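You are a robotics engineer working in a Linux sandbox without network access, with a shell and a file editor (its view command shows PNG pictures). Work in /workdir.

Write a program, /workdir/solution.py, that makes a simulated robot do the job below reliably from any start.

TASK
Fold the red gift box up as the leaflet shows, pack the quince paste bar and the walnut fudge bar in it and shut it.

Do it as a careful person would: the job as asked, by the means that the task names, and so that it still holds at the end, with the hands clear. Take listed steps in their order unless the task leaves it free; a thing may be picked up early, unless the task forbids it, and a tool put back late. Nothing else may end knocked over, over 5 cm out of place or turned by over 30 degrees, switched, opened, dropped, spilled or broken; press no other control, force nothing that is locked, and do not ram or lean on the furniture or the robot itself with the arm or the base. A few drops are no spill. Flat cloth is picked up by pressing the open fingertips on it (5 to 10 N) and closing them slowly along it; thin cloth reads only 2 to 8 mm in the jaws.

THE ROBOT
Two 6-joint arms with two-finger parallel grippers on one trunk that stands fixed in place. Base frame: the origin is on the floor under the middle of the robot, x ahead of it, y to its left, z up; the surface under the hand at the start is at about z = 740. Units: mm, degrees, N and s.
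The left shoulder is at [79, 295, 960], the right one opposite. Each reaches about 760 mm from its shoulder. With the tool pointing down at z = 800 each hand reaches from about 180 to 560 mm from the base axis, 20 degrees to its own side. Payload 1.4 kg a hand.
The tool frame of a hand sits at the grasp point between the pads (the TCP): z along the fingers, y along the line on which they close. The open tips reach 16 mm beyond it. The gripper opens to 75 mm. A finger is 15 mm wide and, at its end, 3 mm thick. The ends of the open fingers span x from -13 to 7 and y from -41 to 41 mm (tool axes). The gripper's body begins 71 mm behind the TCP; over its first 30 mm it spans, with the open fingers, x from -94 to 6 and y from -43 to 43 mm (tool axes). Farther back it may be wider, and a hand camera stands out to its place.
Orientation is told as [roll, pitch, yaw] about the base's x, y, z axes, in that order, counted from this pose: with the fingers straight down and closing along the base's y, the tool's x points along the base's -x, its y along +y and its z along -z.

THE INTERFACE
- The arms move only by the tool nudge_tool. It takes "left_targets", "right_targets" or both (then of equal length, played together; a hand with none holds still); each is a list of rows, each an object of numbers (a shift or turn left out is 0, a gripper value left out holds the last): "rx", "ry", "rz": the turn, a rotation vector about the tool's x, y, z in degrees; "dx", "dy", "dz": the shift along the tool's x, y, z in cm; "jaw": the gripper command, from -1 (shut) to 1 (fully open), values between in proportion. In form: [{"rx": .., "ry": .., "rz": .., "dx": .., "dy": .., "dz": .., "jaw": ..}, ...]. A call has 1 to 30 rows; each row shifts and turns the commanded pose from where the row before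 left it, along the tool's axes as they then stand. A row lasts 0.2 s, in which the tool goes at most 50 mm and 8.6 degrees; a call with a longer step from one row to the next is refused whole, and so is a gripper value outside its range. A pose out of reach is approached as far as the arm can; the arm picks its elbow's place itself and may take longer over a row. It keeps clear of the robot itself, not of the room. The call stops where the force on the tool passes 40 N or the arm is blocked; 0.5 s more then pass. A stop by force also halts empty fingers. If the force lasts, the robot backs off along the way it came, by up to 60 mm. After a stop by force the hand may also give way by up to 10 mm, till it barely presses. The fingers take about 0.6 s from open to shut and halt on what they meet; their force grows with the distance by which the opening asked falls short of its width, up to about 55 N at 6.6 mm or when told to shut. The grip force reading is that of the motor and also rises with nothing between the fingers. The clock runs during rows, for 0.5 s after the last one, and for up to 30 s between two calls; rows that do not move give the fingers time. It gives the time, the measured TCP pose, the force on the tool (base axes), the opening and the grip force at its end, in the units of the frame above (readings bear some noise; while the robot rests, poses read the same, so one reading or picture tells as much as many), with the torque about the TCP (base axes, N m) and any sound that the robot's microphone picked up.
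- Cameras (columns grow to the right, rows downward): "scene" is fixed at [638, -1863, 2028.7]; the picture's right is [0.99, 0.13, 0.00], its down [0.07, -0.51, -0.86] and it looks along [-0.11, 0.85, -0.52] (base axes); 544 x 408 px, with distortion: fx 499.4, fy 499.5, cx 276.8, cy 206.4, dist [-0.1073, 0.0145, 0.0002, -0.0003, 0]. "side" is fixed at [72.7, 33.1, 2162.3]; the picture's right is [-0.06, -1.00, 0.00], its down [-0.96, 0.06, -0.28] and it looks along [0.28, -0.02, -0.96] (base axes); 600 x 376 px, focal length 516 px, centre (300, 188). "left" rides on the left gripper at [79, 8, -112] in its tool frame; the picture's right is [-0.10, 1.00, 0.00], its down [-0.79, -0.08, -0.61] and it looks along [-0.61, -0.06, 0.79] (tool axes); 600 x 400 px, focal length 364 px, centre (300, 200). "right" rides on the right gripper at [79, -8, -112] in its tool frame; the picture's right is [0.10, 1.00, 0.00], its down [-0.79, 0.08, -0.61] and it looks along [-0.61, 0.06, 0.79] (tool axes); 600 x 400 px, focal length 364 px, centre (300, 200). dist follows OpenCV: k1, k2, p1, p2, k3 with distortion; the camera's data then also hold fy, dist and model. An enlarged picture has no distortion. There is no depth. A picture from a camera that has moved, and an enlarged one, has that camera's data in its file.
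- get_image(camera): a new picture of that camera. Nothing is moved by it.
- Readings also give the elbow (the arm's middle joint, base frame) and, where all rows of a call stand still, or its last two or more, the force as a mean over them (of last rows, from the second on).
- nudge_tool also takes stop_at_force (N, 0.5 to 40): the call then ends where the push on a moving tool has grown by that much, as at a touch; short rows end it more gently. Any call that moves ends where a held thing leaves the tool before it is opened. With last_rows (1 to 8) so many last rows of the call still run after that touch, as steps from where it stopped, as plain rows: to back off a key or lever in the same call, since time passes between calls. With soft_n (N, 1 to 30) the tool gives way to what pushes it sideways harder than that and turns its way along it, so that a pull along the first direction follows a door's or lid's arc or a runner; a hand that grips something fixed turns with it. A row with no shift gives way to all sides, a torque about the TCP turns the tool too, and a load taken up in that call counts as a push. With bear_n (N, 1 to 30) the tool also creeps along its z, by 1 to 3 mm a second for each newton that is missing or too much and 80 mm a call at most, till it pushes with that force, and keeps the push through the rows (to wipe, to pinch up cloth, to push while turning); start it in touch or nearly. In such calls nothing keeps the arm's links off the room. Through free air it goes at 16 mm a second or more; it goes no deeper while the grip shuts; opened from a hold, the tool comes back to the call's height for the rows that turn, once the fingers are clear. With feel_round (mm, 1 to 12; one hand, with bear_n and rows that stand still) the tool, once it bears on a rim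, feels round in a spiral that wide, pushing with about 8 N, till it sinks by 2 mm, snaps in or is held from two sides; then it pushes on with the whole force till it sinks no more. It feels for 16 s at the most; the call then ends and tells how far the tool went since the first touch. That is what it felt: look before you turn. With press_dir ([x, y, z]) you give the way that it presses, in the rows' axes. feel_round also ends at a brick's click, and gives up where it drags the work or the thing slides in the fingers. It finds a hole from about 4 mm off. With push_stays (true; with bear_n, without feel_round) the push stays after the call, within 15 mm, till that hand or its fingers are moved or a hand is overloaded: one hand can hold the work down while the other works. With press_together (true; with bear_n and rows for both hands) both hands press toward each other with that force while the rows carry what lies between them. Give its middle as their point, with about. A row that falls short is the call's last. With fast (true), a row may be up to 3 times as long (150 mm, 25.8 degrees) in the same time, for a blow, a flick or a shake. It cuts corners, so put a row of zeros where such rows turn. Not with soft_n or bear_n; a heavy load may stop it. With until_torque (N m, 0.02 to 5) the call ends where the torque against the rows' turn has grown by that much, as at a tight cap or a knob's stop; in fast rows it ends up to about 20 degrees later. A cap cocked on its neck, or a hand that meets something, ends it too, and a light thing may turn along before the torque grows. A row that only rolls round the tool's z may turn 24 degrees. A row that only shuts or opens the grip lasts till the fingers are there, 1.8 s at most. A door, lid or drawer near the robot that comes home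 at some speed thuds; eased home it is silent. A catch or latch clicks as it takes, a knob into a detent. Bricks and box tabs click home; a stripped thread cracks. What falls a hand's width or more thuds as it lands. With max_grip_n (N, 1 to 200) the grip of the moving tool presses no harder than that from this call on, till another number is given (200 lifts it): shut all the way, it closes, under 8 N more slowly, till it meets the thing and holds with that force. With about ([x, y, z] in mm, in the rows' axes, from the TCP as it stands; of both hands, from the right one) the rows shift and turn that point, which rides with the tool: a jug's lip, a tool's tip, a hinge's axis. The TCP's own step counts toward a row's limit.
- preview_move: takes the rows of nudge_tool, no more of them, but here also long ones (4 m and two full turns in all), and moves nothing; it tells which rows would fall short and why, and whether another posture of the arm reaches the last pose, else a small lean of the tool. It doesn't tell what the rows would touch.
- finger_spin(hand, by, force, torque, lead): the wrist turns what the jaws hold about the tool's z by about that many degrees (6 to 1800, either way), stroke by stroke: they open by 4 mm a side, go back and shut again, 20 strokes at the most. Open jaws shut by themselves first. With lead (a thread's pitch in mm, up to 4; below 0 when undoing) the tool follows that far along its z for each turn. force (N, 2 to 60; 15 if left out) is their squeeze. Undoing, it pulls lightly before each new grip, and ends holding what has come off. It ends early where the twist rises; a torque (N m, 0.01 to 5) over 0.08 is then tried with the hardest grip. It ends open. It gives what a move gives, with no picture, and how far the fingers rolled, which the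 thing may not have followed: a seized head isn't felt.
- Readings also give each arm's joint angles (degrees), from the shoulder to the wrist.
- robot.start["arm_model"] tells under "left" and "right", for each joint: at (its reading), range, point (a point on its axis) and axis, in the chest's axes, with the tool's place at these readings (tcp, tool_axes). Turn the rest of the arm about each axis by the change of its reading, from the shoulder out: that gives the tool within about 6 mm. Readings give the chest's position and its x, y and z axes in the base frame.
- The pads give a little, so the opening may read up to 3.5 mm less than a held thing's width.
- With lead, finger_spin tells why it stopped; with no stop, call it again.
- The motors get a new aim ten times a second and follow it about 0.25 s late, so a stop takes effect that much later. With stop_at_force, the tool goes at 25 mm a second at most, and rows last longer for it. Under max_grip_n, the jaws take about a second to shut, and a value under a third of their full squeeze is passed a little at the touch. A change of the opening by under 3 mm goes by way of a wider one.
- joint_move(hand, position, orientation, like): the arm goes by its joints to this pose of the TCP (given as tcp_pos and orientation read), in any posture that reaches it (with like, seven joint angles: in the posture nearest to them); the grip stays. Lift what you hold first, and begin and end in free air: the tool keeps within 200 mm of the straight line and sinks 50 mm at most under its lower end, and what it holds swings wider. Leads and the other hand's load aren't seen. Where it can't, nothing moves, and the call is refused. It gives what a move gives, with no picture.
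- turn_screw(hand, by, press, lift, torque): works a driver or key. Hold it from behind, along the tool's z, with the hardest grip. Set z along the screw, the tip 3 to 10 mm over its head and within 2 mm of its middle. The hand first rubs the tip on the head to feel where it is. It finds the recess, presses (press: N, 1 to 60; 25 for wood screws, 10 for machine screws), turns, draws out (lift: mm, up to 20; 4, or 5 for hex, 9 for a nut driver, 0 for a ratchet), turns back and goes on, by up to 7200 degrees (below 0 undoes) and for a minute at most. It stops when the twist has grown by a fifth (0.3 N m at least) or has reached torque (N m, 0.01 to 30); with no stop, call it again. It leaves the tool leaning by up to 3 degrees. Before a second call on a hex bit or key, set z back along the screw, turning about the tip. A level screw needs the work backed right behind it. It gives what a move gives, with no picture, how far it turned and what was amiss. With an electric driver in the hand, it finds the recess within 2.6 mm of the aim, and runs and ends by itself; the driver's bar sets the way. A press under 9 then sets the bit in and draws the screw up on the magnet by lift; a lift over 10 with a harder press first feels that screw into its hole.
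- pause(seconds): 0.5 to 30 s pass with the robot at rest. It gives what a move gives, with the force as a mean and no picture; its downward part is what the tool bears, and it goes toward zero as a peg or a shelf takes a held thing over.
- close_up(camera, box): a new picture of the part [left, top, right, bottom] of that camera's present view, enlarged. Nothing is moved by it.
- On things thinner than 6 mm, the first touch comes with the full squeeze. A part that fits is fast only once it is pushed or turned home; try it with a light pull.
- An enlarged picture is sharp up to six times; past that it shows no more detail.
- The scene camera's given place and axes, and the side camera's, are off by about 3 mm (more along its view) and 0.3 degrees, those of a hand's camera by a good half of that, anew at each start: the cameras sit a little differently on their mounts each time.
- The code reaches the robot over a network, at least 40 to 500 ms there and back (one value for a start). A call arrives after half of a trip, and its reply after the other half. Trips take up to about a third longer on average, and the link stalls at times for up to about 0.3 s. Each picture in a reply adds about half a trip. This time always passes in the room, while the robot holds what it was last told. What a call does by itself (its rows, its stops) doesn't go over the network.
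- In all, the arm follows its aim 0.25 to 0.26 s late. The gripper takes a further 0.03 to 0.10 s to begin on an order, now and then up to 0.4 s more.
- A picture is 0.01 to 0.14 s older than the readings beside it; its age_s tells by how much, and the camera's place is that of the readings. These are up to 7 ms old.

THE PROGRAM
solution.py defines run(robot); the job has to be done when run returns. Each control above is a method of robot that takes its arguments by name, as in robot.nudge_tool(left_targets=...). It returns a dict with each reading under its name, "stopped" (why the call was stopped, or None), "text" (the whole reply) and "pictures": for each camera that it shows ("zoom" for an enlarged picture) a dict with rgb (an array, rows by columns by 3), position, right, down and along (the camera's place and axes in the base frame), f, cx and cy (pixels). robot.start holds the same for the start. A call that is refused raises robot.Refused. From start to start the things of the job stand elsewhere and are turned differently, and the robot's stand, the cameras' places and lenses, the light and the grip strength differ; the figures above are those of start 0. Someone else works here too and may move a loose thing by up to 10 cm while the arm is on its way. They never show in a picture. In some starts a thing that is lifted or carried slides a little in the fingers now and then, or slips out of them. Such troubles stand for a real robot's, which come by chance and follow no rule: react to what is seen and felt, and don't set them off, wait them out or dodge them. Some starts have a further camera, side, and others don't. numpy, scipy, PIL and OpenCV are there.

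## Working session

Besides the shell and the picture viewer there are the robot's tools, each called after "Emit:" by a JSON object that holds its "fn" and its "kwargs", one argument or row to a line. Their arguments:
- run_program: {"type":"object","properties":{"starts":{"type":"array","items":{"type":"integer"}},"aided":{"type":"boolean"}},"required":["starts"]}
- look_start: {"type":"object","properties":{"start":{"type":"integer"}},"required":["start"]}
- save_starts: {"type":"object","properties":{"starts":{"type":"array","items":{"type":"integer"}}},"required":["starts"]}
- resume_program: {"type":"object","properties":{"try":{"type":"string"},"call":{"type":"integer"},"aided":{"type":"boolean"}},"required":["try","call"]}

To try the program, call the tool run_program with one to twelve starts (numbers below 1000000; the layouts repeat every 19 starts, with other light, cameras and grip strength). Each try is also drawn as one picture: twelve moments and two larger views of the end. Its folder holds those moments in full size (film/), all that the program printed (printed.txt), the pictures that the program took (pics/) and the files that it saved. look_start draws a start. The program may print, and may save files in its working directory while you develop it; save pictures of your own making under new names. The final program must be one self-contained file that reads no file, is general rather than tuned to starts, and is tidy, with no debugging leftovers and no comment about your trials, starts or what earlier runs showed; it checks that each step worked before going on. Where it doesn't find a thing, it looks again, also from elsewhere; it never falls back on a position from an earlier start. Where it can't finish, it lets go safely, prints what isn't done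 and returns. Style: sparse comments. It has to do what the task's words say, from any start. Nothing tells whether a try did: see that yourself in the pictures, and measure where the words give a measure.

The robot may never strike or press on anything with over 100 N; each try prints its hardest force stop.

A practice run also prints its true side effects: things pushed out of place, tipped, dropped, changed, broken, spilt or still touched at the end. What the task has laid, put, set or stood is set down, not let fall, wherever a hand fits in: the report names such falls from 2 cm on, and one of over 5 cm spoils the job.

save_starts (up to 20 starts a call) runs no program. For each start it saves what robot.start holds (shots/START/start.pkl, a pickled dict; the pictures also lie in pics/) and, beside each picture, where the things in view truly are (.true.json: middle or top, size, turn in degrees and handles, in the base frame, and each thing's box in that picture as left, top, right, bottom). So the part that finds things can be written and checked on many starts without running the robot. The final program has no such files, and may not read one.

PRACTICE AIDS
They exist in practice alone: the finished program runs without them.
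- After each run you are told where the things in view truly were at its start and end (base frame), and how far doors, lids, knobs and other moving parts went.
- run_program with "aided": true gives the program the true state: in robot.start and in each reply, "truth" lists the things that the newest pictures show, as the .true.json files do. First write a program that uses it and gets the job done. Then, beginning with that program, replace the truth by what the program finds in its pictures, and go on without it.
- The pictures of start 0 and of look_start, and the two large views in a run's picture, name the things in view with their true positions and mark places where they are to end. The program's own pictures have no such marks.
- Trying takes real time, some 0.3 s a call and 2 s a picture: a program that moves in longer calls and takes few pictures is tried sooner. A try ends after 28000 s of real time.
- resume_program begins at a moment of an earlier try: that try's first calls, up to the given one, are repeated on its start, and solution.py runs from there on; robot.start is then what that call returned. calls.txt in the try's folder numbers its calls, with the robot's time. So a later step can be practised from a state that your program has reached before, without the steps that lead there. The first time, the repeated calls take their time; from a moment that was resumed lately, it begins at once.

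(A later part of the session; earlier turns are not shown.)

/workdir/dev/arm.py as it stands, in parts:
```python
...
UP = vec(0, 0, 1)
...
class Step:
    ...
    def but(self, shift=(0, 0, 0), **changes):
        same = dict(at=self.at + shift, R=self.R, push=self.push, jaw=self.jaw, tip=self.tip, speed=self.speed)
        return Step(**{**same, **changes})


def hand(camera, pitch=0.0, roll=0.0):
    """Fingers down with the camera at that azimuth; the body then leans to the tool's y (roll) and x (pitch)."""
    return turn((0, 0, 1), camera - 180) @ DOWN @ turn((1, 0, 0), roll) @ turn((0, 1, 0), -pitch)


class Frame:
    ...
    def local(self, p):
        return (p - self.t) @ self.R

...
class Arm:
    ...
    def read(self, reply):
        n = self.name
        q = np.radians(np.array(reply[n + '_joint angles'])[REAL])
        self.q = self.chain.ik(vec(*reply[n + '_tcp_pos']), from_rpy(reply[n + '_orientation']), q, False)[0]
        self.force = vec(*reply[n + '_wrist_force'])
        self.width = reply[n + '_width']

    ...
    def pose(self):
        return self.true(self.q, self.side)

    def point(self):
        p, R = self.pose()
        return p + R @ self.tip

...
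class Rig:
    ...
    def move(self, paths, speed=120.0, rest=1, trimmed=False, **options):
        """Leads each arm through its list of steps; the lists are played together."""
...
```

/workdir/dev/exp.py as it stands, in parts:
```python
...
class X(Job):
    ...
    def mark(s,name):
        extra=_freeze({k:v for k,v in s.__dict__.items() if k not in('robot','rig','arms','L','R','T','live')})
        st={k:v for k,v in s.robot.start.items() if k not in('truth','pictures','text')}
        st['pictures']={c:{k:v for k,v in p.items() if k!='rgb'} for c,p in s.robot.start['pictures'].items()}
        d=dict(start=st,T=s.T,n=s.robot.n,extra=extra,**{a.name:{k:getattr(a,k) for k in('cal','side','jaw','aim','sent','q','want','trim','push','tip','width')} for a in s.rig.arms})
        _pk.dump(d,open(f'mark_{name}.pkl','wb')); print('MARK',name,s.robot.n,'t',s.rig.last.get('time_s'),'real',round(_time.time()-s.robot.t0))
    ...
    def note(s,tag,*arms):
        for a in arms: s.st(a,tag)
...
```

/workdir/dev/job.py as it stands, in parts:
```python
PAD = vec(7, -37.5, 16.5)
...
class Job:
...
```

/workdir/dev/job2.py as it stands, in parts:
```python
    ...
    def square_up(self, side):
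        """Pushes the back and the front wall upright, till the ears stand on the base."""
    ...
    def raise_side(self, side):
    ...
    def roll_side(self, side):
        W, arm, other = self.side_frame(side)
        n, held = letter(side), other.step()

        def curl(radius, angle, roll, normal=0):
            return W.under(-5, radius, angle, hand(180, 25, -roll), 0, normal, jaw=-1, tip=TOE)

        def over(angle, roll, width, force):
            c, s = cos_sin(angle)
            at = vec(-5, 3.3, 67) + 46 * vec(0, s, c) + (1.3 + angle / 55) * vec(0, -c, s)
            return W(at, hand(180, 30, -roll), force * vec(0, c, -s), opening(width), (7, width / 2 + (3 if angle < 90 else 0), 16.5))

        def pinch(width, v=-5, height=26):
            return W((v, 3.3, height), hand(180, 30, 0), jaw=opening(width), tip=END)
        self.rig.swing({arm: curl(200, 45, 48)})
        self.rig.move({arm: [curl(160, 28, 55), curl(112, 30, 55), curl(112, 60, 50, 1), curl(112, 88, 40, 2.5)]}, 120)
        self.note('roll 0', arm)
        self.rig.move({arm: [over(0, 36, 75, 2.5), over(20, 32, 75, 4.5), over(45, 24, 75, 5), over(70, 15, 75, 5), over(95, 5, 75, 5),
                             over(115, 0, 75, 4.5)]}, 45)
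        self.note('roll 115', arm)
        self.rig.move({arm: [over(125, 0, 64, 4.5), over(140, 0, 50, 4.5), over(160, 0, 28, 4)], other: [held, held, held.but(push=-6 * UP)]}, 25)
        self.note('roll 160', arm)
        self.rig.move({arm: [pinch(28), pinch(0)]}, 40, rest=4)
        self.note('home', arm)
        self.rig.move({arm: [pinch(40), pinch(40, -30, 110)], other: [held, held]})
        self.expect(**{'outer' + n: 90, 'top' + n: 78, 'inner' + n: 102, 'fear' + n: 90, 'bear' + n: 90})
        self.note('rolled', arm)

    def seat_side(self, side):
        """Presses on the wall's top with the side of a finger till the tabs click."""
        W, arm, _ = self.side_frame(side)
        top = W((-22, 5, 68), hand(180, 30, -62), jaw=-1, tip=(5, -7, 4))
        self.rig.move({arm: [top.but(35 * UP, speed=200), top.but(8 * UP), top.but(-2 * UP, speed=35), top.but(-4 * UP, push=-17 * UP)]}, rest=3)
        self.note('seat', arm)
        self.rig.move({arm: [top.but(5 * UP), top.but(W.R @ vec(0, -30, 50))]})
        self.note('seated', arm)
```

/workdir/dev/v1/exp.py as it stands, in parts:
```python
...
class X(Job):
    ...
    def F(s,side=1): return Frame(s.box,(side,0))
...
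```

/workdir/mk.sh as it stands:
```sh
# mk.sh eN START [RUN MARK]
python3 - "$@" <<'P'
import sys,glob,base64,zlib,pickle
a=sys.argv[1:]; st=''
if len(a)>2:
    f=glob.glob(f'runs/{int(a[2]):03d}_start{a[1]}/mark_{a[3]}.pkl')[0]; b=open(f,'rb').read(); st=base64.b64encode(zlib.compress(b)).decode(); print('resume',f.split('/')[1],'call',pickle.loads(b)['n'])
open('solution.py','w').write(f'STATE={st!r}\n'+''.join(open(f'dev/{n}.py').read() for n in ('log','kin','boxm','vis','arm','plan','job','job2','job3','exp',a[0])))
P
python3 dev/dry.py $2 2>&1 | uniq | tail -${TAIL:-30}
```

```bash
cd /workdir; for r in 054 055 058 059 062 063; do echo $r; grep -E "^(side 90|side off|roll |home|rolled|seat|scoop|under|pinch)" runs/${r}_start17/printed.txt | sed -E 's/ (front|back|lid|fear.|bear.|wing.|tuck)=[-0-9.]+//g' | cut -c1-200 | head -14; done; echo; for s in 14 27; do echo $s;  grep -E "^(side 90|side off|roll |home|rolled|seat|scoop|under|pinch)" runs/080_start$s/printed.txt | sed -n '/L=/p'| sed -E 's/ (lid|fear.|bear.|wing.|tuck)=[-0-9.]+//g' | cut -c1-200 | head -24; done; cat dev/v1/job2.py | sed -n '/def roll/,$p' | head -60
```

```text
054
roll 0 l 99 tip (-86 -11 114) err (-8 6 -1) rot (1 1 1) F (0 0 -3) w0.0 | innerL=2.5 topL=3 outerL=88 box 423,-2,741 -91 0
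roll 0 l 100 tip (-79 -9 115) err (-7 4 -2) rot (0 1 1) F (1 4 -2) w74.8 | innerL=5 topL=5 outerL=90 box 423,-2,741 -91 0
roll 20 l 101 tip (-67 -10 108) err (-4 5 2) rot (1 0 1) F (-3 0 -2) w75.1 | innerL=11 topL=14 outerL=91 box 423,-2,741 -91 0
roll 45 l 102 tip (-52 -10 96) err (-2 5 5) rot (1 0 0) F (-3 -3 1) w74.8 | innerL=13 topL=36 outerL=91 box 423,-2,741 -91 0
roll 70 l 103 tip (-42 -10 78) err (-1 5 7) rot (1 0 0) F (-2 -4 2) w74.9 | innerL=13 topL=64 outerL=91 box 423,-2,741 -91 0
roll 95 l 104 tip (-45 -10 57) err (6 5 9) rot (1 -2 0) F (-4 -3 3) w74.9 | innerL=26 topL=80 outerL=90 box 423,-2,741 -91 0
roll 120 l 105 tip (-54 -8 37) err (11 3 10) rot (1 -2 0) F (-2 -3 2) w65.9 | innerL=55 topL=84 outerL=90 box 423,-2,741 -91 0
roll 140 l 106 tip (-66 -7 26) err (13 1 9) rot (0 -3 0) F (1 1 3) w47.6 | innerL=70 topL=89 outerL=89 box 424,-2,741 -91 0
roll 160 l 107 tip (-71 -5 23) err (5 -1 2) rot (-1 -2 0) F (2 -2 5) w28.3 | innerL=77 topL=88 outerL=89 box 424,-2,741 -91 0
pinched l 109 tip (-84 -4 24) err (0 -2 -2) rot (0 0 0) F (1 1 8) w8.4 | innerL=111 topL=70 outerL=90 box 424,-1,741 -91 0
rolled l 112 tip (-87 -55 151) err (3 3 -1) rot (0 0 0) F (-2 0 -3) w48.5 | innerL=62 topL=48 box 425,-1,741 -91 0
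055
roll 0 l 99 tip (-86 -10 114) err (-7 5 -1) rot (1 1 1) F (-1 0 -3) w0.1 g38 | innerL=2.5 topL=3 outerL=88 box 423,-2,741 -91 0
roll 0 l 100 tip (-79 -10 115) err (-7 5 -2) rot (0 1 1) F (1 3 -2) w74.8 g0 | innerL=5 topL=5 outerL=90 box 423,-2,741 -91 0
roll 20 l 101 tip (-67 -10 109) err (-4 5 2) rot (1 0 1) F (-3 -1 -2) w74.7 g0 | innerL=11 topL=14 outerL=91 box 423,-2,741 -91 0
roll 45 l 102 tip (-51 -11 96) err (-3 6 5) rot (1 0 0) F (-3 -3 1) w74.8 g0 | innerL=14 topL=37 outerL=91 box 423,-2,741 -91 0
roll 70 l 103 tip (-42 -10 79) err (-1 5 6) rot (1 0 0) F (-2 -3 1) w74.8 g0 | innerL=13 topL=63 outerL=91 box 423,-2,741 -91 0
roll 95 l 104 tip (-44 -10 57) err (5 5 9) rot (1 -1 0) F (-3 -3 2) w74.8 g0 | innerL=25 topL=80 outerL=90 box 423,-2,741 -91 0
roll 120 l 105 tip (-55 -8 36) err (11 3 11) rot (1 -2 0) F (-2 -2 2) w66.1 g0 | innerL=55 topL=85 outerL=90 box 423,-2,741 -91 0
roll 140 l 106 tip (-66 -7 25) err (14 1 9) rot (0 -3 0) F (1 0 4) w47.5 g0 | innerL=70 topL=89 outerL=89 box 424,-2,741 -91 0
roll 160 l 107 tip (-70 -6 23) err (5 0 2) rot (-1 -2 0) F (3 -1 5) w28.1 g1 | innerL=76 topL=88 outerL=89 box 424,-2,741 -91 0
pinched l 109 tip (-84 -6 24) err (0 -1 -2) rot (0 0 0) F (0 0 6) w8.7 g25 | innerL=111 topL=69 outerL=90 box 425,-1,741 -91 0
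rolled l 115 tip (-87 -54 151) err (3 2 -1) rot (0 0 0) F (-1 0 -1) w47.7 g0 | innerL=66 topL=48 box 425,-1,741 -91 0
058
scoop up r 132 tip (209 -8 47) err (5 2 -2) rot (1 -1 0) F (4 0 -2) w75.0 g0 | innerL=100 topL=79 outerL=90 outerR=8 topR=14 innerR=13 box 426,-2,741 -91 0
scoop r 133 tip (231 -3 30) err (2 1 2) rot (0 0 0) F (-2 4 -1) w75.0 g0 | innerL=100 topL=79 outerL=90 outerR=0.7 topR=-0.6 innerR=-0.7 box 426,-2,741 -92 0
side 90 r 137 tip (81 -14 115) err (8 6 0) rot (1 -1 -1) F (0 -1 -1) w30.3 g0 | innerL=100 topL=79 outerL=90 box 428,-2,741 -91 0
side off r 138 tip (218 -10 155) err (-2 2 -1) rot (0 1 0) F (1 -2 -1) w30.3 g0 | innerL=100 topL=79 outerL=90 box 428,-2,741 -91 0
roll 0 r 139 tip (86 -14 115) err (7 5 -2) rot (1 -1 -1) F (0 0 -2) w0.2 g38 | innerL=100 topL=79 outerL=90 outerR=0.5 box 429,-2,741 -91 0
roll 0 r 140 tip (78 -14 114) err (8 5 -1) rot (0 -1 -2) F (-2 4 -1) w75.1 g0 | innerL=100 topL=79 outerL=90 outerR=0.5 topR=10 box 429,-2,741 -91 0
roll 20 r 141 tip (60 -19 110) err (9 10 1) rot (1 -1 -2) F (1 -1 -2) w75.1 g0 | innerL=100 topL=79 outerL=90 outerR=0.5 topR=10 box 429,-2,741 -91 0
roll 45 r 142 tip (50 -25 88) err (3 16 13) rot (3 0 -1) F (2 -3 0) w75.1 g0 | innerL=100 topL=79 outerL=90 outerR=0.5 topR=10 box 429,-2,741 -91 0
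roll 70 r 143 tip (48 -24 65) err (-6 15 20) rot (3 2 0) F (1 -2 1) w75.1 g0 | innerL=100 topL=79 outerL=90 outerR=0.5 topR=10 box 429,-2,741 -91 0
roll 95 r 144 tip (53 -22 44) err (-15 13 22) rot (3 3 1) F (3 -3 0) w75.1 g0 | innerL=100 topL=79 outerL=90 outerR=0.5 topR=10 innerR=11 box 429,-2,741 -91 0
roll 120 r 145 tip (67 -19 26) err (-24 10 21) rot (3 5 2) F (3 -3 1) w66.1 g0 | innerL=100 topL=79 outerL=90 outerR=0.5 topR=10 innerR=11 box 429,-2,741 -91 0
roll 140 r 146 tip (78 -16 16) err (-26 7 19) rot (1 5 2) F (-1 0 2) w48.0 g0 | innerL=100 topL=79 outerL=90 outerR=0.5 topR=10 innerR=11 box 429,-2,741 -91 0
roll 160 r 147 tip (87 -11 15) err (-22 2 10) rot (0 4 1) F (-1 0 2) w28.1 g0 | innerL=100 topL=79 outerL=90 outerR=0.5 topR=10 innerR=11 box 429,-2,741 -91 0
pinched r 149 tip (86 -13 25) err (-2 4 5) rot (1 0 0) F (-3 2 0) w2.6 g7 | innerL=100 topL=79 outerL=90 topR=10 innerR=11 box 429,-2,741 -91 0
059
scoop up r 133 tip (209 -6 47) err (6 1 -2) rot (1 -1 0) F (4 -1 -2) w75.1 g0 | innerL=100 topL=79 outerL=90 outerR=8 topR=13 innerR=13 box 426,-2,741 -91 0
scoop r 134 tip (232 -6 31) err (2 1 1) rot (0 0 0) F (-1 2 -2) w75.1 g0 | innerL=100 topL=79 outerL=90 outerR=0.6 topR=-0.6 innerR=-0.7 box 426,-2,741 -91 0
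side 90 r 139 tip (80 -10 117) err (8 6 -1) rot (1 -1 -1) F (0 -2 -2) w30.1 g0 | innerL=100 topL=79 outerL=90 box 427,-3,741 -92 0
side off r 140 tip (217 -4 154) err (0 2 -1) rot (0 0 0) F (0 -1 -3) w30.1 g0 | innerL=100 topL=79 outerL=90 box 427,-3,741 -92 0
roll 0 r 141 tip (86 -12 115) err (6 8 -2) rot (1 -1 -1) F (1 0 -3) w0.1 g38 | innerL=100 topL=79 outerL=90 box 427,-3,741 -92 0
roll 0 r 142 tip (79 -11 115) err (6 7 -2) rot (0 -1 -1) F (-1 4 -1) w74.9 g0 | innerL=100 topL=79 outerL=90 box 427,-3,741 -92 0
roll 20 r 143 tip (60 -16 112) err (10 11 -1) rot (1 -1 -2) F (2 -1 -2) w74.9 g0 | innerL=100 topL=79 outerL=90 box 427,-3,741 -92 0
roll 45 r 144 tip (50 -20 88) err (3 15 13) rot (3 0 -1) F (2 -3 -1) w74.9 g0 | innerL=100 topL=79 outerL=90 box 427,-3,741 -92 0
roll 70 r 145 tip (47 -21 66) err (-5 15 19) rot (3 2 0) F (2 -3 1) w74.9 g0 | innerL=100 topL=79 outerL=90 box 427,-3,741 -92 0
roll 95 r 146 tip (54 -20 45) err (-16 14 21) rot (3 4 1) F (1 -3 -1) w74.9 g0 | innerL=100 topL=79 outerL=90 box 427,-3,741 -92 0
roll 120 r 147 tip (67 -15 27) err (-25 10 20) rot (3 5 2) F (2 -3 0) w66.2 g0 | innerL=100 topL=79 outerL=90 innerR=0.5 box 427,-3,741 -92 0
roll 140 r 148 tip (78 -12 17) err (-26 7 17) rot (1 5 2) F (0 1 2) w48.4 g0 | innerL=100 topL=79 outerL=90 innerR=0.5 box 427,-3,741 -92 0
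roll 160 r 149 tip (87 -7 15) err (-22 3 10) rot (0 4 1) F (0 0 2) w28.2 g0 | innerL=100 topL=79 outerL=90 innerR=0.5 box 427,-3,741 -92 0
pinched r 151 tip (85 -10 25) err (-1 5 5) rot (1 0 0) F (-3 2 0) w2.0 g29 | innerL=100 topL=79 outerL=90 box 427,-3,741 -92 0
062
roll 0 r 146 tip (88 -10 113) err (6 5 0) rot (1 0 -1) F (1 0 -2) w0.0 g38 | innerL=100 topL=79 outerL=90 outerR=81 topR=20 innerR=2.6 box 428,-3,741 -91 0
roll 115 r 147 tip (53 -10 38) err (-11 5 13) rot (1 2 0) F (1 -2 1) w74.8 g0 | innerL=100 topL=79 outerL=90 outerR=88 topR=82 innerR=52 box 428,-3,741 -91 0
roll 140 r 148 tip (66 -4 24) err (-13 -1 10) rot (-1 3 1) F (-1 -1 3) w50.6 g0 | innerL=100 topL=79 outerL=90 outerR=89 topR=89 innerR=66 box 428,-3,741 -91 0
roll 160 r 149 tip (72 -3 20) err (-7 -2 5) rot (-1 2 1) F (-2 0 3) w28.5 g1 | innerL=100 topL=79 outerL=90 outerR=89 topR=89 innerR=76 box 428,-3,741 -91 0
pinched r 151 tip (81 -3 25) err (4 -2 1) rot (-1 -1 0) F (-2 4 0) w19.8 g4 | innerL=100 topL=79 outerL=90 outerR=89 topR=86 innerR=80 box 428,-3,741 -91 0
rolled r 154 tip (86 -51 152) err (-1 1 -2) rot (0 1 0) F (1 0 -2) w48.4 g0 | innerL=100 topL=79 outerL=90 outerR=90 topR=69 innerR=109 box 428,-3,741 -91 0
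063
roll 0 r 146 tip (87 -10 113) err (7 5 0) rot (1 0 -1) F (1 0 -2) w0.0 g38 | innerL=100 topL=79 outerL=90 outerR=82 topR=20 innerR=2.7 box 428,-3,741 -91 0
roll 115 r 147 tip (53 -10 38) err (-11 5 13) rot (1 2 0) F (1 -2 1) w74.8 g0 | innerL=100 topL=79 outerL=90 outerR=87 topR=80 innerR=54 box 428,-3,741 -91 0
roll 140 r 148 tip (65 -3 25) err (-13 -2 10) rot (0 2 1) F (-1 0 3) w50.6 g0 | innerL=100 topL=79 outerL=90 outerR=89 topR=89 innerR=65 box 428,-3,741 -91 0
roll 160 r 149 tip (72 -2 21) err (-7 -3 4) rot (-1 1 1) F (-2 0 3) w28.5 g1 | innerL=100 topL=79 outerL=90 outerR=89 topR=89 innerR=76 box 428,-3,741 -91 0
home r 150 tip (84 -1 26) err (1 -4 0) rot (0 0 0) F (-1 2 2) w8.9 g24 | innerL=100 topL=79 outerL=90 outerR=90 topR=70 innerR=110 box 428,-3,741 -91 0
pinched r 152 tip (84 -5 25) err (0 0 3) rot (0 0 0) F (-2 3 0) w8.5 g27 | innerL=100 topL=79 outerL=90 outerR=90 topR=71 innerR=109 box 428,-4,742 -91 0
rolled r 155 tip (87 -54 151) err (-3 3 -1) rot (0 1 0) F (-1 1 -1) w47.8 g0 | innerL=100 topL=79 outerL=90 outerR=90 topR=72 innerR=107 box 429,-4,741 -91 0

14
scoop l 75 tip (-32 295 24) err (2 -1 2) F (-4 -2 1) w74.5 | box 405,-18,742 -15 0
under l 76 tip (-30 262 33) err (0 -4 2) F (-2 -2 0) w74.5 | front=3 outerL=0.6 back=4 box 405,-18,744 -15 3
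scoop up l 148 tip (-202 -9 55) err (-10 3 -3) F (-4 -1 -2) w75.1 | front=86 innerL=15 topL=21 outerL=7 back=86 box 429,5,741 -90 0
scoop l 149 tip (-234 -6 24) err (1 0 2) F (1 1 2) w74.9 | front=86 innerL=-0.7 topL=6 back=86 box 429,5,741 -90 0
under l 150 tip (-200 -8 31) err (2 2 4) F (0 0 3) w74.9 | front=86 innerL=6 topL=14 outerL=8 back=86 box 429,4,741 -90 0
side 90 l 152 tip (-84 -11 115) err (-6 5 0) F (0 -1 -2) w30.0 | front=86 innerL=6 topL=14 outerL=84 back=85 box 429,4,741 -90 0
side off l 153 tip (-218 -10 154) err (1 4 -1) F (0 0 -2) w30.0 | front=86 innerL=1.4 outerL=44 back=85 box 429,5,741 -90 0
roll 0 l 157 tip (-88 -9 114) err (-6 4 -1) F (-1 0 -2) w0.0 | front=86 innerL=2.6 topL=11 outerL=84 back=85 box 429,5,741 -90 0
roll 115 l 158 tip (-50 -11 41) err (8 6 10) F (-3 -2 2) w74.7 | front=86 innerL=35 topL=96 outerL=90 back=85 box 429,5,741 -90 0
roll 160 l 159 tip (-68 -1 24) err (3 -4 1) F (2 -1 5) w28.4 | front=86 innerL=65 topL=96 outerL=89 back=86 box 429,5,741 -90 0
home l 160 tip (-82 -2 28) err (-3 -5 -2) F (3 3 0) w8.7 | front=86 innerL=112 topL=68 outerL=90 back=85 box 431,5,742 -90 0
rolled l 161 tip (-87 -34 111) err (2 2 -1) F (-2 1 -2) w40.3 | front=86 innerL=59 topL=54 outerL=51 back=85 box 431,5,741 -90 0
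seat l 162 tip (-80 -24 65) err (-3 0 -1) F (-1 -4 15) w0.0 | front=86 innerL=72 topL=46 outerL=56 back=85 box 431,5,741 -90 0
seated l 163 tip (-115 -28 116) err (1 4 2) F (1 0 -2) w0.0 | front=86 innerL=59 topL=50 outerL=51 back=85 box 431,5,741 -90 0
roll 0 l 167 tip (-84 -12 116) err (-9 7 -3) F (0 0 -2) w0.0 | front=86 innerL=59 topL=50 outerL=51 back=85 box 431,5,741 -90 0
roll 115 l 168 tip (-67 -14 32) err (25 9 18) F (-4 -3 2) w75.0 | front=86 innerL=60 topL=62 outerL=24 back=85 box 431,5,741 -90 0
roll 160 l 169 tip (-96 -10 17) err (31 5 8) F (2 -2 9) w32.7 | front=86 innerL=80 topL=76 back=85 box 431,5,742 -90 0
home l 170 tip (-97 -10 28) err (15 1 -2) F (3 0 1) w13.9 | front=85 outerR=2.6 innerL=74 topL=89 outerL=-10 back=85 box 434,8,746 -91 3
rolled l 171 tip (-85 -34 110) err (3 0 0) F (0 0 -2) w40.1 | front=84 outerR=0.7 innerL=58 outerL=7 back=85 box 433,7,741 -91 0
seat l 172 tip (-82 -24 55) err (1 -2 9) F (-1 -4 13) w0.0 | front=90 outerR=0.7 innerL=61 topL=56 outerL=4 back=85 box 434,7,741 -91 0
seated l 173 tip (-111 -32 115) err (0 5 3) F (1 1 -1) w0.0 | front=86 outerR=0.7 innerL=58 topL=55 outerL=4 back=85 box 434,7,741 -91 0
scoop up l 177 tip (-174 -14 57) err (-39 9 -5) F (0 -2 -3) w74.8 | front=86 outerR=0.7 innerL=59 topL=55 outerL=13 back=85 box 434,7,741 -91 0
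scoop l 178 tip (-234 -4 24) err (0 -1 2) F (1 1 1) w74.8 | front=86 outerR=0.7 innerL=58 topL=55 outerL=2.9 back=85 box 434,7,741 -91 0
under l 179 tip (-195 -8 33) err (-2 3 2) F (1 0 2) w74.8 | front=86 outerR=0.7 innerL=59 topL=55 outerL=13 back=85 box 434,7,741 -91 0
27
scoop up l 143 tip (-193 -11 56) err (-19 6 -4) F (-4 -1 -1) w75.0 | back=87 outerL=11 front=87 topL=26 innerL=15 box 429,-6,741 -89 0
scoop l 144 tip (-232 -13 24) err (-1 8 2) F (1 0 2) w75.0 | back=87 front=87 topL=9 innerL=2.2 box 429,-6,741 -89 0
under l 145 tip (-194 -13 30) err (-3 8 5) F (-1 -1 2) w75.0 | back=87 outerL=10 front=87 topL=16 innerL=6 box 429,-6,741 -89 0
side 90 l 147 tip (-82 -12 118) err (-7 6 -2) F (-2 -4 -1) w30.4 | back=87 outerL=83 front=87 topL=17 innerL=7 box 430,-6,741 -89 0
side off l 148 tip (-217 -8 156) err (0 2 -2) F (0 1 0) w30.4 | back=87 front=87 innerL=2.7 box 430,-6,741 -89 0
roll 0 l 152 tip (-85 -12 114) err (-8 7 -1) F (0 1 -2) w0.1 | back=86 outerL=85 front=87 topL=13 innerL=4 box 430,-6,741 -89 0
roll 115 l 153 tip (-52 -13 39) err (10 8 11) F (-3 -4 2) w74.4 | back=86 outerL=89 front=87 topL=98 innerL=32 box 430,-6,741 -89 0
roll 160 l 154 tip (-70 -2 23) err (5 -3 2) F (2 1 4) w28.6 | back=86 outerL=89 front=87 topL=98 innerL=63 box 430,-5,741 -89 0
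home l 155 tip (-83 -4 28) err (-1 -3 -2) F (3 4 0) w8.9 | back=86 outerL=90 front=86 topL=69 innerL=111 box 432,-5,741 -89 0
rolled l 156 tip (-85 -36 111) err (1 4 -1) F (-1 -1 -2) w39.6 | back=86 outerL=51 front=86 topL=55 innerL=59 box 432,-5,741 -89 0
seat l 157 tip (-79 -26 63) err (-3 2 1) F (0 -3 13) w0.0 | back=86 outerL=56 front=86 topL=47 innerL=72 box 432,-5,741 -89 0
seated l 158 tip (-112 -29 116) err (-1 5 2) F (1 3 -3) w0.0 | back=86 outerL=51 front=86 topL=51 innerL=59 box 432,-5,741 -89 0
roll 0 l 162 tip (-84 -13 115) err (-10 8 -2) F (0 0 -4) w0.0 | back=86 outerL=51 front=86 topL=51 innerL=59 box 432,-5,741 -89 0
roll 115 l 163 tip (-66 -18 32) err (24 13 19) F (-4 -5 2) w74.7 | back=86 outerL=26 front=86 topL=63 innerL=60 box 432,-5,741 -89 0
roll 160 l 164 tip (-96 -12 18) err (32 7 8) F (1 -2 9) w30.9 | back=86 front=88 topL=76 innerL=77 box 432,-4,741 -89 0
home l 165 tip (-96 -14 27) err (15 3 -1) F (3 1 1) w12.5 | back=85 outerR=2.0 outerL=-8 front=86 topL=90 innerL=73 box 435,-1,745 -91 2
rolled l 166 tip (-81 -38 111) err (0 2 -1) F (-1 0 -1) w39.5 | back=85 outerR=0.5 outerL=10 front=86 innerL=58 box 435,-2,741 -91 0
seat l 167 tip (-81 -29 52) err (2 1 12) F (-3 -3 14) w0.2 | back=85 outerR=0.5 outerL=5 front=92 topL=56 innerL=58 box 435,-2,741 -91 0
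seated l 168 tip (-108 -34 116) err (-1 5 2) F (2 2 -2) w0.2 | back=85 outerR=0.5 outerL=5 front=87 topL=56 innerL=58 box 435,-1,741 -91 0
scoop up l 172 tip (-174 -17 57) err (-39 12 -5) F (0 0 -3) w75.2 | back=85 outerR=0.5 outerL=12 front=86 topL=57 innerL=58 box 436,-1,741 -91 0
scoop l 173 tip (-234 -5 25) err (1 0 1) F (1 0 2) w75.2 | back=85 outerR=0.5 outerL=4 front=86 topL=56 innerL=58 box 436,-1,741 -91 0
under l 174 tip (-194 -8 34) err (-3 3 1) F (-1 0 2) w75.2 | back=85 outerR=0.5 outerL=16 front=86 topL=57 innerL=58 box 436,-1,741 -91 0
scoop up l 177 tip (-176 -15 57) err (-37 10 -5) F (-1 -1 -2) w75.2 | back=85 outerR=0.5 outerL=16 front=86 topL=56 innerL=58 box 436,-1,741 -91 0
scoop l 178 tip (-234 -8 23) err (0 3 3) F (0 0 1) w75.2 | back=85 outerR=0.5 outerL=16 front=86 topL=56 innerL=58 box 436,-1,741 -91 0
    def roll_side(self, side):
        W, arm, other = self.side_frame(side)
        n = 'R' if side > 0 else 'L'

        def curl(radius, angle, roll, normal=0):
            return W.under(-5, radius, angle, hand(180, 25, -roll), 0, normal, jaw=-1, tip=TOE)

        def over(angle, roll, width, force, radius=46):
            c, s = np.cos(np.radians(angle)), np.sin(np.radians(angle))
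            at = vec(-5, 3.3, 67) + radius * vec(0, s, c) + (1.3 + angle / 55) * vec(0, -c, s)
            return W(at, hand(180, 30, -roll), force * vec(0, c, -s), width / 37.5 - 1, (7, width / 2 + (3 if angle < 90 else 0), 16.5))

        def pinch(width, down=0, height=22):
            return W((-5, 3.3, height), hand(180, 30, 0), (0, 0, -down), width / 37.5 - 1, (7, 0, 16.5))
        self.rig.move({arm: [curl(190, 35, 52), curl(160, 30, 55), curl(112, 35, 55), curl(112, 60, 50, 1), curl(112, 88, 40, 2.5)]}, 120)
        self.note('roll 0', arm)
        self.rig.move({arm: [over(0, 36, 75, 2.5), over(20, 32, 75, 4.5), over(45, 24, 75, 5), over(70, 15, 75, 5), over(95, 5, 75, 5),
                             over(115, 0, 75, 5)]}, 45)
        self.note('roll 115', arm)
        self.rig.move({arm: [over(125, 0, 64, 5), over(140, 0, 50, 5)]}, 25)
        self.note('roll 140', arm)
        held = other.step()
        self.rig.move({arm: [over(160, 0, 28, 4)], other: [held.but(push=-6 * UP)]}, 25)
        self.note('roll 160', arm)
        self.rig.move({arm: [pinch(28, 0, 26), pinch(0, 0, 26)]}, 40, rest=4)
        self.note('home', arm)
        self.rig.move({arm: [pinch(40, 0, 26), W((-30, 3.3, 110), hand(180, 30, 0), tip=(7, 0, 16.5))], other: [held, held]})
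        self.expect(**{'outer' + n: 90, 'top' + n: 90, 'inner' + n: 90, 'fear' + n: 90, 'bear' + n: 90, 'front': 88, 'back': 88})
        self.note('rolled', arm)
        self.seat_side(side)

    def seat_side(self, side):
        W, arm, _ = self.side_frame(side)
        top = W((-22, 5, 68), hand(180, 30, -62), jaw=-1, tip=(5, -7, 4))
        self.rig.move({arm: [top.but(35 * UP)]}, 200)
        self.rig.move({arm: [top.but(8 * UP), top.but(-2 * UP, speed=35), top.but(-4 * UP, push=-17 * UP)]}, rest=3)
        self.note('seat', arm)
        self.rig.move({arm: [top.but(5 * UP), top.but(W.R @ vec(0, -30, 50))]})
        self.note('seated', arm)

    def square_up(self, side):
        W, arm, _ = self.side_frame(side)
        n = 'R' if side > 0 else 'L'

        def behind(angle, out=0, speed=None):
            c, s = np.cos(np.radians(angle)), np.sin(np.radians(angle))
            return W((65 + 115 * c - 0.4 * out, -24 - out, 115 * s + out * 0.6), hand(180, 25, -58), jaw=-1, tip=(7, 0, 16.5), speed=speed)

        def before(v, up=0, speed=None):
            return W((v, 25 - up * 0.6, 55 + up), hand(180, 10, -30), jaw=-1, tip=(-14, 0, 8), speed=speed)
        self.rig.move({arm: [behind(52, 60), behind(52), behind(96)]}, 150)
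        self.note('back up', arm)
        self.rig.move({arm: [behind(72, speed=30), behind(72, 70), before(-60, 130), before(-95, 40), before(-95), before(-50, speed=60)]}, 150)
        self.note('front up', arm)
        self.rig.move({arm: [before(-75, speed=20), before(-80, 60), W((-30, -70, 170), hand(180, 25, -35))]}, 150)
        self.note('squared', arm)
```

```bash
cd /workdir; for r in 055 056 057 064; do echo $r; cat runs/${r}_start17/printed.txt | sed -E 's/ (lid|fear.|bear.|wing.|tuck)=[-0-9.]+//g' | cut -c1-200 | tail -18 | head -18; done; ls runs/080_start14 runs/080_start14/film | head -40
```

```text
055
roll 70 l 103 tip (-42 -10 79) err (-1 5 6) rot (1 0 0) F (-2 -3 1) w74.8 g0 | innerL=13 topL=63 outerL=91 front=87 back=82 box 423,-2,741 -91 0
roll 95 l 104 tip (-44 -10 57) err (5 5 9) rot (1 -1 0) F (-3 -3 2) w74.8 g0 | innerL=25 topL=80 outerL=90 front=87 back=82 box 423,-2,741 -91 0
roll 120 l 105 tip (-55 -8 36) err (11 3 11) rot (1 -2 0) F (-2 -2 2) w66.1 g0 | innerL=55 topL=85 outerL=90 front=87 back=83 box 423,-2,741 -91 0
roll 140 l 106 tip (-66 -7 25) err (14 1 9) rot (0 -3 0) F (1 0 4) w47.5 g0 | innerL=70 topL=89 outerL=89 front=87 back=83 box 424,-2,741 -91 0
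roll 160 l 107 tip (-70 -6 23) err (5 0 2) rot (-1 -2 0) F (3 -1 5) w28.1 g1 | innerL=76 topL=88 outerL=89 front=87 back=83 box 424,-2,741 -91 0
w14 l 108 tip (-80 -5 24) err (-4 -1 -2) rot (-1 0 0) F (1 0 9) w15.8 g14 | innerL=97 topL=74 outerL=90 front=87 back=83 box 424,-1,741 -91 0
pinched l 109 tip (-84 -6 24) err (0 -1 -2) rot (0 0 0) F (0 0 6) w8.7 g25 | innerL=111 topL=69 outerL=90 front=86 back=83 box 425,-1,741 -91 0
MARK pinched 109
grip 20 l 110 tip (-83 -7 23) err (-1 0 -1) rot (0 0 0) F (-1 -4 17) w8.7 g25 | innerL=111 topL=69 outerL=90 front=86 back=83 box 425,-1,741 -91 0
grip 10 l 111 tip (-83 -7 23) err (-1 0 -1) rot (-1 0 0) F (0 -3 17) w8.7 g26 | innerL=111 topL=69 outerL=90 front=86 back=83 box 425,-1,741 -91 0
grip 6 l 112 tip (-83 -6 23) err (-1 -1 -1) rot (-1 0 0) F (0 -2 17) w8.7 g26 | innerL=111 topL=69 outerL=90 front=86 back=83 box 425,-1,741 -91 0
grip 3 l 113 tip (-83 -6 23) err (-1 -1 -1) rot (-1 0 0) F (-1 -4 18) w8.7 g26 | innerL=111 topL=69 outerL=90 front=86 back=83 box 425,-1,741 -91 0
MARK eased 113
open l 114 tip (-82 -5 24) err (-2 -2 -2) rot (-1 1 1) F (0 -1 2) w25.8 g0 | innerL=98 topL=68 outerL=89 front=86 back=83 box 425,-1,741 -91 0
rolled l 115 tip (-87 -54 151) err (3 2 -1) rot (0 0 0) F (-1 0 -1) w47.7 g0 | innerL=66 topL=48 front=86 back=83 box 425,-1,741 -91 0
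MARK rollL 115
   look innerL=66 topL=48 front=86 back=83 box 425,-1,741 -91 0
real time 69.3 calls 116
056
w14 l 110 tip (-82 -3 24) err (-3 -1 -2) rot (0 1 1) F (-2 -3 3) w14.1 g1 | innerL=102 topL=72 outerL=90 front=86 back=83 box 424,-1,741 -91 0
w14 up l 111 tip (-82 -4 27) err (-3 0 3) rot (0 0 1) F (1 0 -4) w14.0 g0 | innerL=102 topL=72 outerL=90 front=86 back=83 box 424,-1,741 -91 0
g5 l 112 tip (-83 -6 28) err (-2 1 2) rot (1 0 0) F (2 1 1) w8.8 g17 | innerL=110 topL=70 outerL=90 front=86 back=83 box 425,-1,741 -91 0
d8 l 113 tip (-83 -7 26) err (-2 2 2) rot (1 0 0) F (0 -1 7) w8.8 g18 | innerL=110 topL=70 outerL=90 front=86 back=83 box 425,-1,741 -91 0
d16 l 114 tip (-83 -8 23) err (-2 3 3) rot (1 0 1) F (0 -4 21) w9.1 g19 | innerL=100 topL=80 outerL=90 front=86 back=83 box 425,-1,741 -91 0 heard: click, click
d24 l 115 tip (-85 -10 16) err (0 5 8) rot (1 0 1) F (-2 -6 28) w9.3 g19 | innerL=100 topL=80 outerL=90 front=86 back=83 box 425,-1,741 -91 0
d0 l 116 tip (-84 -6 23) err (-1 1 1) rot (0 1 1) F (-2 -4 4) w9.2 g19 | innerL=100 topL=80 outerL=90 front=86 back=83 box 425,-1,741 -91 0
open l 117 tip (-84 -6 23) err (-1 1 1) rot (0 1 1) F (-1 -1 2) w26.0 g0 | innerL=100 topL=79 outerL=90 front=86 back=83 box 425,-1,741 -91 0
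MARK tried 117
real time 39.4 calls 117
057
  File "<frozen runpy>", line 88, in _run_code
  File "solution.py", line 959, in run
    try: go(robot)
         ~~^^^^^^^
  File "solution.py", line 1036, in go
    x.fold_ears(1); x.mark('earsR'); x.raise_side(1); x.mark('outerR'); x.roll_side(1); x.mark('rollR'); x.look(w=200)
    ~~~~~~~~~~~^^^
  File "solution.py", line 872, in fold_ears
    self.rig.move({arm: [back(first, 80), first, on(0, 1.5, 60), on(25, 2.5), on(50, 3.5), on(75, 4), on(100, 4), on(125, 4), on(148 + 5 * s, 4)]}, 100)
    ~~~~~~~~~~~~~^^^^^^^^^^^^^^^^^^^^^^^^^^^^^^^^^^^^^^^^^^^^^^^^^^^^^^^^^^^^^^^^^^^^^^^^^^^^^^^^^^^^^^^^^^^^^^^^^^^^^^^^^^^^^^^^^^^^^^^^^^^^^^^^^^^^^^^
  File "solution.py", line 540, in move
    return self.play(rows, **options)
           ~~~~~~~~~^^^^^^^^^^^^^^^^^
  File "solution.py", line 511, in play
    raise Failed([l for l in reply['text'].split('\n') if 'out of reach' in l][0])
<run_path>.Failed: right hand out of reach, approached as far as the arm can: row 9 (row 9: the arm would meet the robot's body; short by 26.0 mm and 4.0 degrees)
064
seated r 177 tip (112 -26 114) err (1 4 4) rot (1 0 0) F (0 0 -2) w0.0 g36 | innerL=100 topL=79 outerL=90 front=85 back=83 outerR=90 topR=80 innerR=99 box 429,-4,741 -91 0
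pin r 181 tip (1 -18 -4) err (3 4 4) rot (0 0 -1) F (1 -3 22) w0.0 g36 | innerL=100 topL=79 outerL=90 front=85 back=83 outerR=90 topR=80 innerR=99 box 429,-4,741 -91 0
   look innerL=100 topL=79 outerL=90 front=85 back=83 outerR=90 topR=80 innerR=99 box 429,-4,741 -91 0
behind l 184 tip (-121 98 120) err (-1 2 10) rot (1 0 0) F (-1 5 -1) w0.1 g39 | innerL=100 topL=79 outerL=90 front=85 back=83 outerR=90 topR=80 innerR=99 box 429,-4,741 -91 0
wing -8 l 185 tip (-121 86 135) err (2 1 -5) rot (0 0 0) F (0 -4 2) w40.4 g0 | innerL=100 topL=79 outerL=90 front=85 back=83 outerR=90 topR=80 innerR=99 box 429,-4,741 -91 0
wing 8 l 186 tip (-122 72 131) err (3 3 -1) rot (1 0 0) F (-1 -9 0) w74.6 g0 | innerL=100 topL=79 outerL=90 front=85 back=83 outerR=90 topR=80 innerR=99 box 429,-4,741 -91 0
wing 30 l 187 tip (-114 57 119) err (0 2 11) rot (1 0 0) F (-3 9 -1) w74.9 g0 | innerL=100 topL=79 outerL=90 front=85 back=83 outerR=90 topR=80 innerR=99 box 429,-4,741 -91 0
wing 55 l 188 tip (-103 48 120) err (1 -3 10) rot (0 0 0) F (-4 9 -1) w74.9 g0 | innerL=100 topL=79 outerL=90 front=85 back=88 outerR=90 topR=80 innerR=99 box 429,-4,741 -91 0
wing 80 l 189 tip (-88 45 123) err (2 -7 8) rot (-1 0 -1) F (-2 8 -1) w74.8 g0 | innerL=101 topL=79 outerL=90 front=85 back=91 outerR=90 topR=80 innerR=99 box 429,-4,741 -91 0
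wing 100 l 190 tip (-77 49 124) err (7 -12 7) rot (-1 0 -2) F (-5 4 0) w74.8 g0 | innerL=101 topL=79 outerL=90 front=85 back=91 outerR=90 topR=80 innerR=99 box 429,-4,741 -91 0
wing 120 l 191 tip (-59 53 135) err (3 -11 -5) rot (-1 0 -2) F (-3 -6 0) w66.2 g0 | innerL=101 outerL=90 front=85 back=91 outerR=90 topR=80 innerR=99 box 429,-4,741 -91 0
wing 140 l 192 tip (-47 59 125) err (3 -8 5) rot (-1 0 -1) F (-2 4 -2) w44.1 g0 | innerL=101 outerL=90 front=85 back=91 outerR=90 topR=80 innerR=99 box 429,-4,741 -91 0
wing 155 l 193 tip (-41 63 122) err (3 -3 8) rot (0 0 -1) F (0 6 -1) w22.1 g0 | innerL=101 outerL=90 front=85 back=91 outerR=90 topR=80 innerR=99 box 429,-4,741 -91 0
held l 194 tip (-41 63 122) err (3 -2 8) rot (0 -1 -1) F (-1 6 -2) w22.1 g0 | innerL=101 outerL=90 front=85 back=91 outerR=90 topR=80 innerR=99 box 429,-4,741 -91 0
wing off l 196 tip (-141 -23 128) err (-1 -1 3) rot (0 1 0) F (0 4 -1) w0.0 g38 | innerL=101 topL=78 outerL=90 front=85 back=91 outerR=90 topR=80 innerR=99 box 429,-1,741 -88 0
MARK wings 198
   look innerL=101 topL=78 outerL=90 outerR=90 topR=80 innerR=99 box 428,-2,741 -88 0
real time 88.2 calls 199
runs/080_start14:
calls.txt
film
film.png
log.pkl
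mark_A.pkl
mark_S.pkl
mark_back.pkl
mark_cal.pkl
mark_earsL.pkl
mark_earsR.pkl
mark_outerL.pkl
mark_room.pkl
mark_walls.pkl
pics
printed.txt
seen.pkl
solution.py

runs/080_start14/film:
00_0s.png
01_28s.png
02_58s.png
03_92s.png
04_119s.png
05_150s.png
06_178s.png
07_229s.png
08_286s.png
09_363s.png
10_457s.png
11_567s.png
```

```bash
cd /workdir; python3 - <<'P'
s=open('dev/job2.py').read()
old=s[s.index("        self.rig.move({arm: [pinch(28), pinch(0)]}, 40, rest=4)"):s.index("        self.rig.move({arm: [pinch(40), pinch(40, -30, 110)]")]
new='''        self.rig.move({arm: [pinch(28), pinch(0)]}, 40, rest=4)
        self.note('home', arm)
        # In a light pinch the outer finger slips, and the inner one drags the tabs down into their slots.
        for force in 17, 21, 24:
            self.rig.move({arm: [pinch(14), pinch(14, height=30)]}, 40)
            self.rig.move({arm: [pinch(0, height=30)]}, rest=4, max_grip_n=5)
            self.note('light', arm)
            self.rig.move({arm: [pinch(0, height=28).but(push=-8 * UP), pinch(0).but(push=-force * UP)]}, 10, rest=2)
            self.note('down', arm)
            self.rig.move({arm: [pinch(0)]}, max_grip_n=200)
            if 'click' in self.rig.heard:
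                break
'''
s=s.replace(old,new); open('dev/job2.py','w').write(s)
P
cat > dev/e34.py <<'P'
class Y(X):
    def catch_edge(self, arm, F, x, radius, pitch):
        def at(inward, height, roll, push=(0, 0, 0), speed=None):
            return F((x, inward - radius, height), hand(180, pitch, -roll), push, 1, PAD, speed)
        def engage(roll):
            return [at(-10, 10, roll), at(-10, -3, roll, (0, 0, -3), 35), at(2, -3, roll, (0, 4, -3), 20), at(3, -3, roll, (0, 7.5, -2)),
                    at(3, -2, roll + 2, (0, 7.5, -0.5), 8)]
        for i,st in enumerate(engage(10)+[at(3, 3, 15, (0, 7.5, 0), 30),at(3, 9, 20, (0, 7.5, 0.5), 30), at(5, 20, 20, (0, 7.5, 0.3), 60), at(7, 30, 20, (0, 7.5, 0.2), 60), at(9, 41, 20, (0, 7.5, 0.1), 60), at(11, 52, 20, (0, 7.5, 0), 60)]):
            self.rig.move({arm:[st]},100,rest=0); p,R=arm.pose(); self.note('c%d %s roll %.1f'%(i,F.local(arm.point()).round(1),np.degrees(np.arcsin((F.R.T@R[:,2])[1]))),arm)
        self.rig.move({arm: [at(4, 28, 14, (0, 3, 0), 60), at(-10, 26, 12, speed=40)]}, 100)
        self.note('scoop', arm)
        Job.catch_edge(self,arm,F,x,radius,pitch)
def go(robot):
    x=Y(robot); x.square_up(-1); x.mark('sq'); x.raise_side(-1); x.mark('outerL'); x.rig.heard=''; x.roll_side(-1); x.mark('rolled')
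P
sh mk.sh e34 25 80 earsL
```

```text
resume 080_start25 call 116
sim time 74.10000000000042
```

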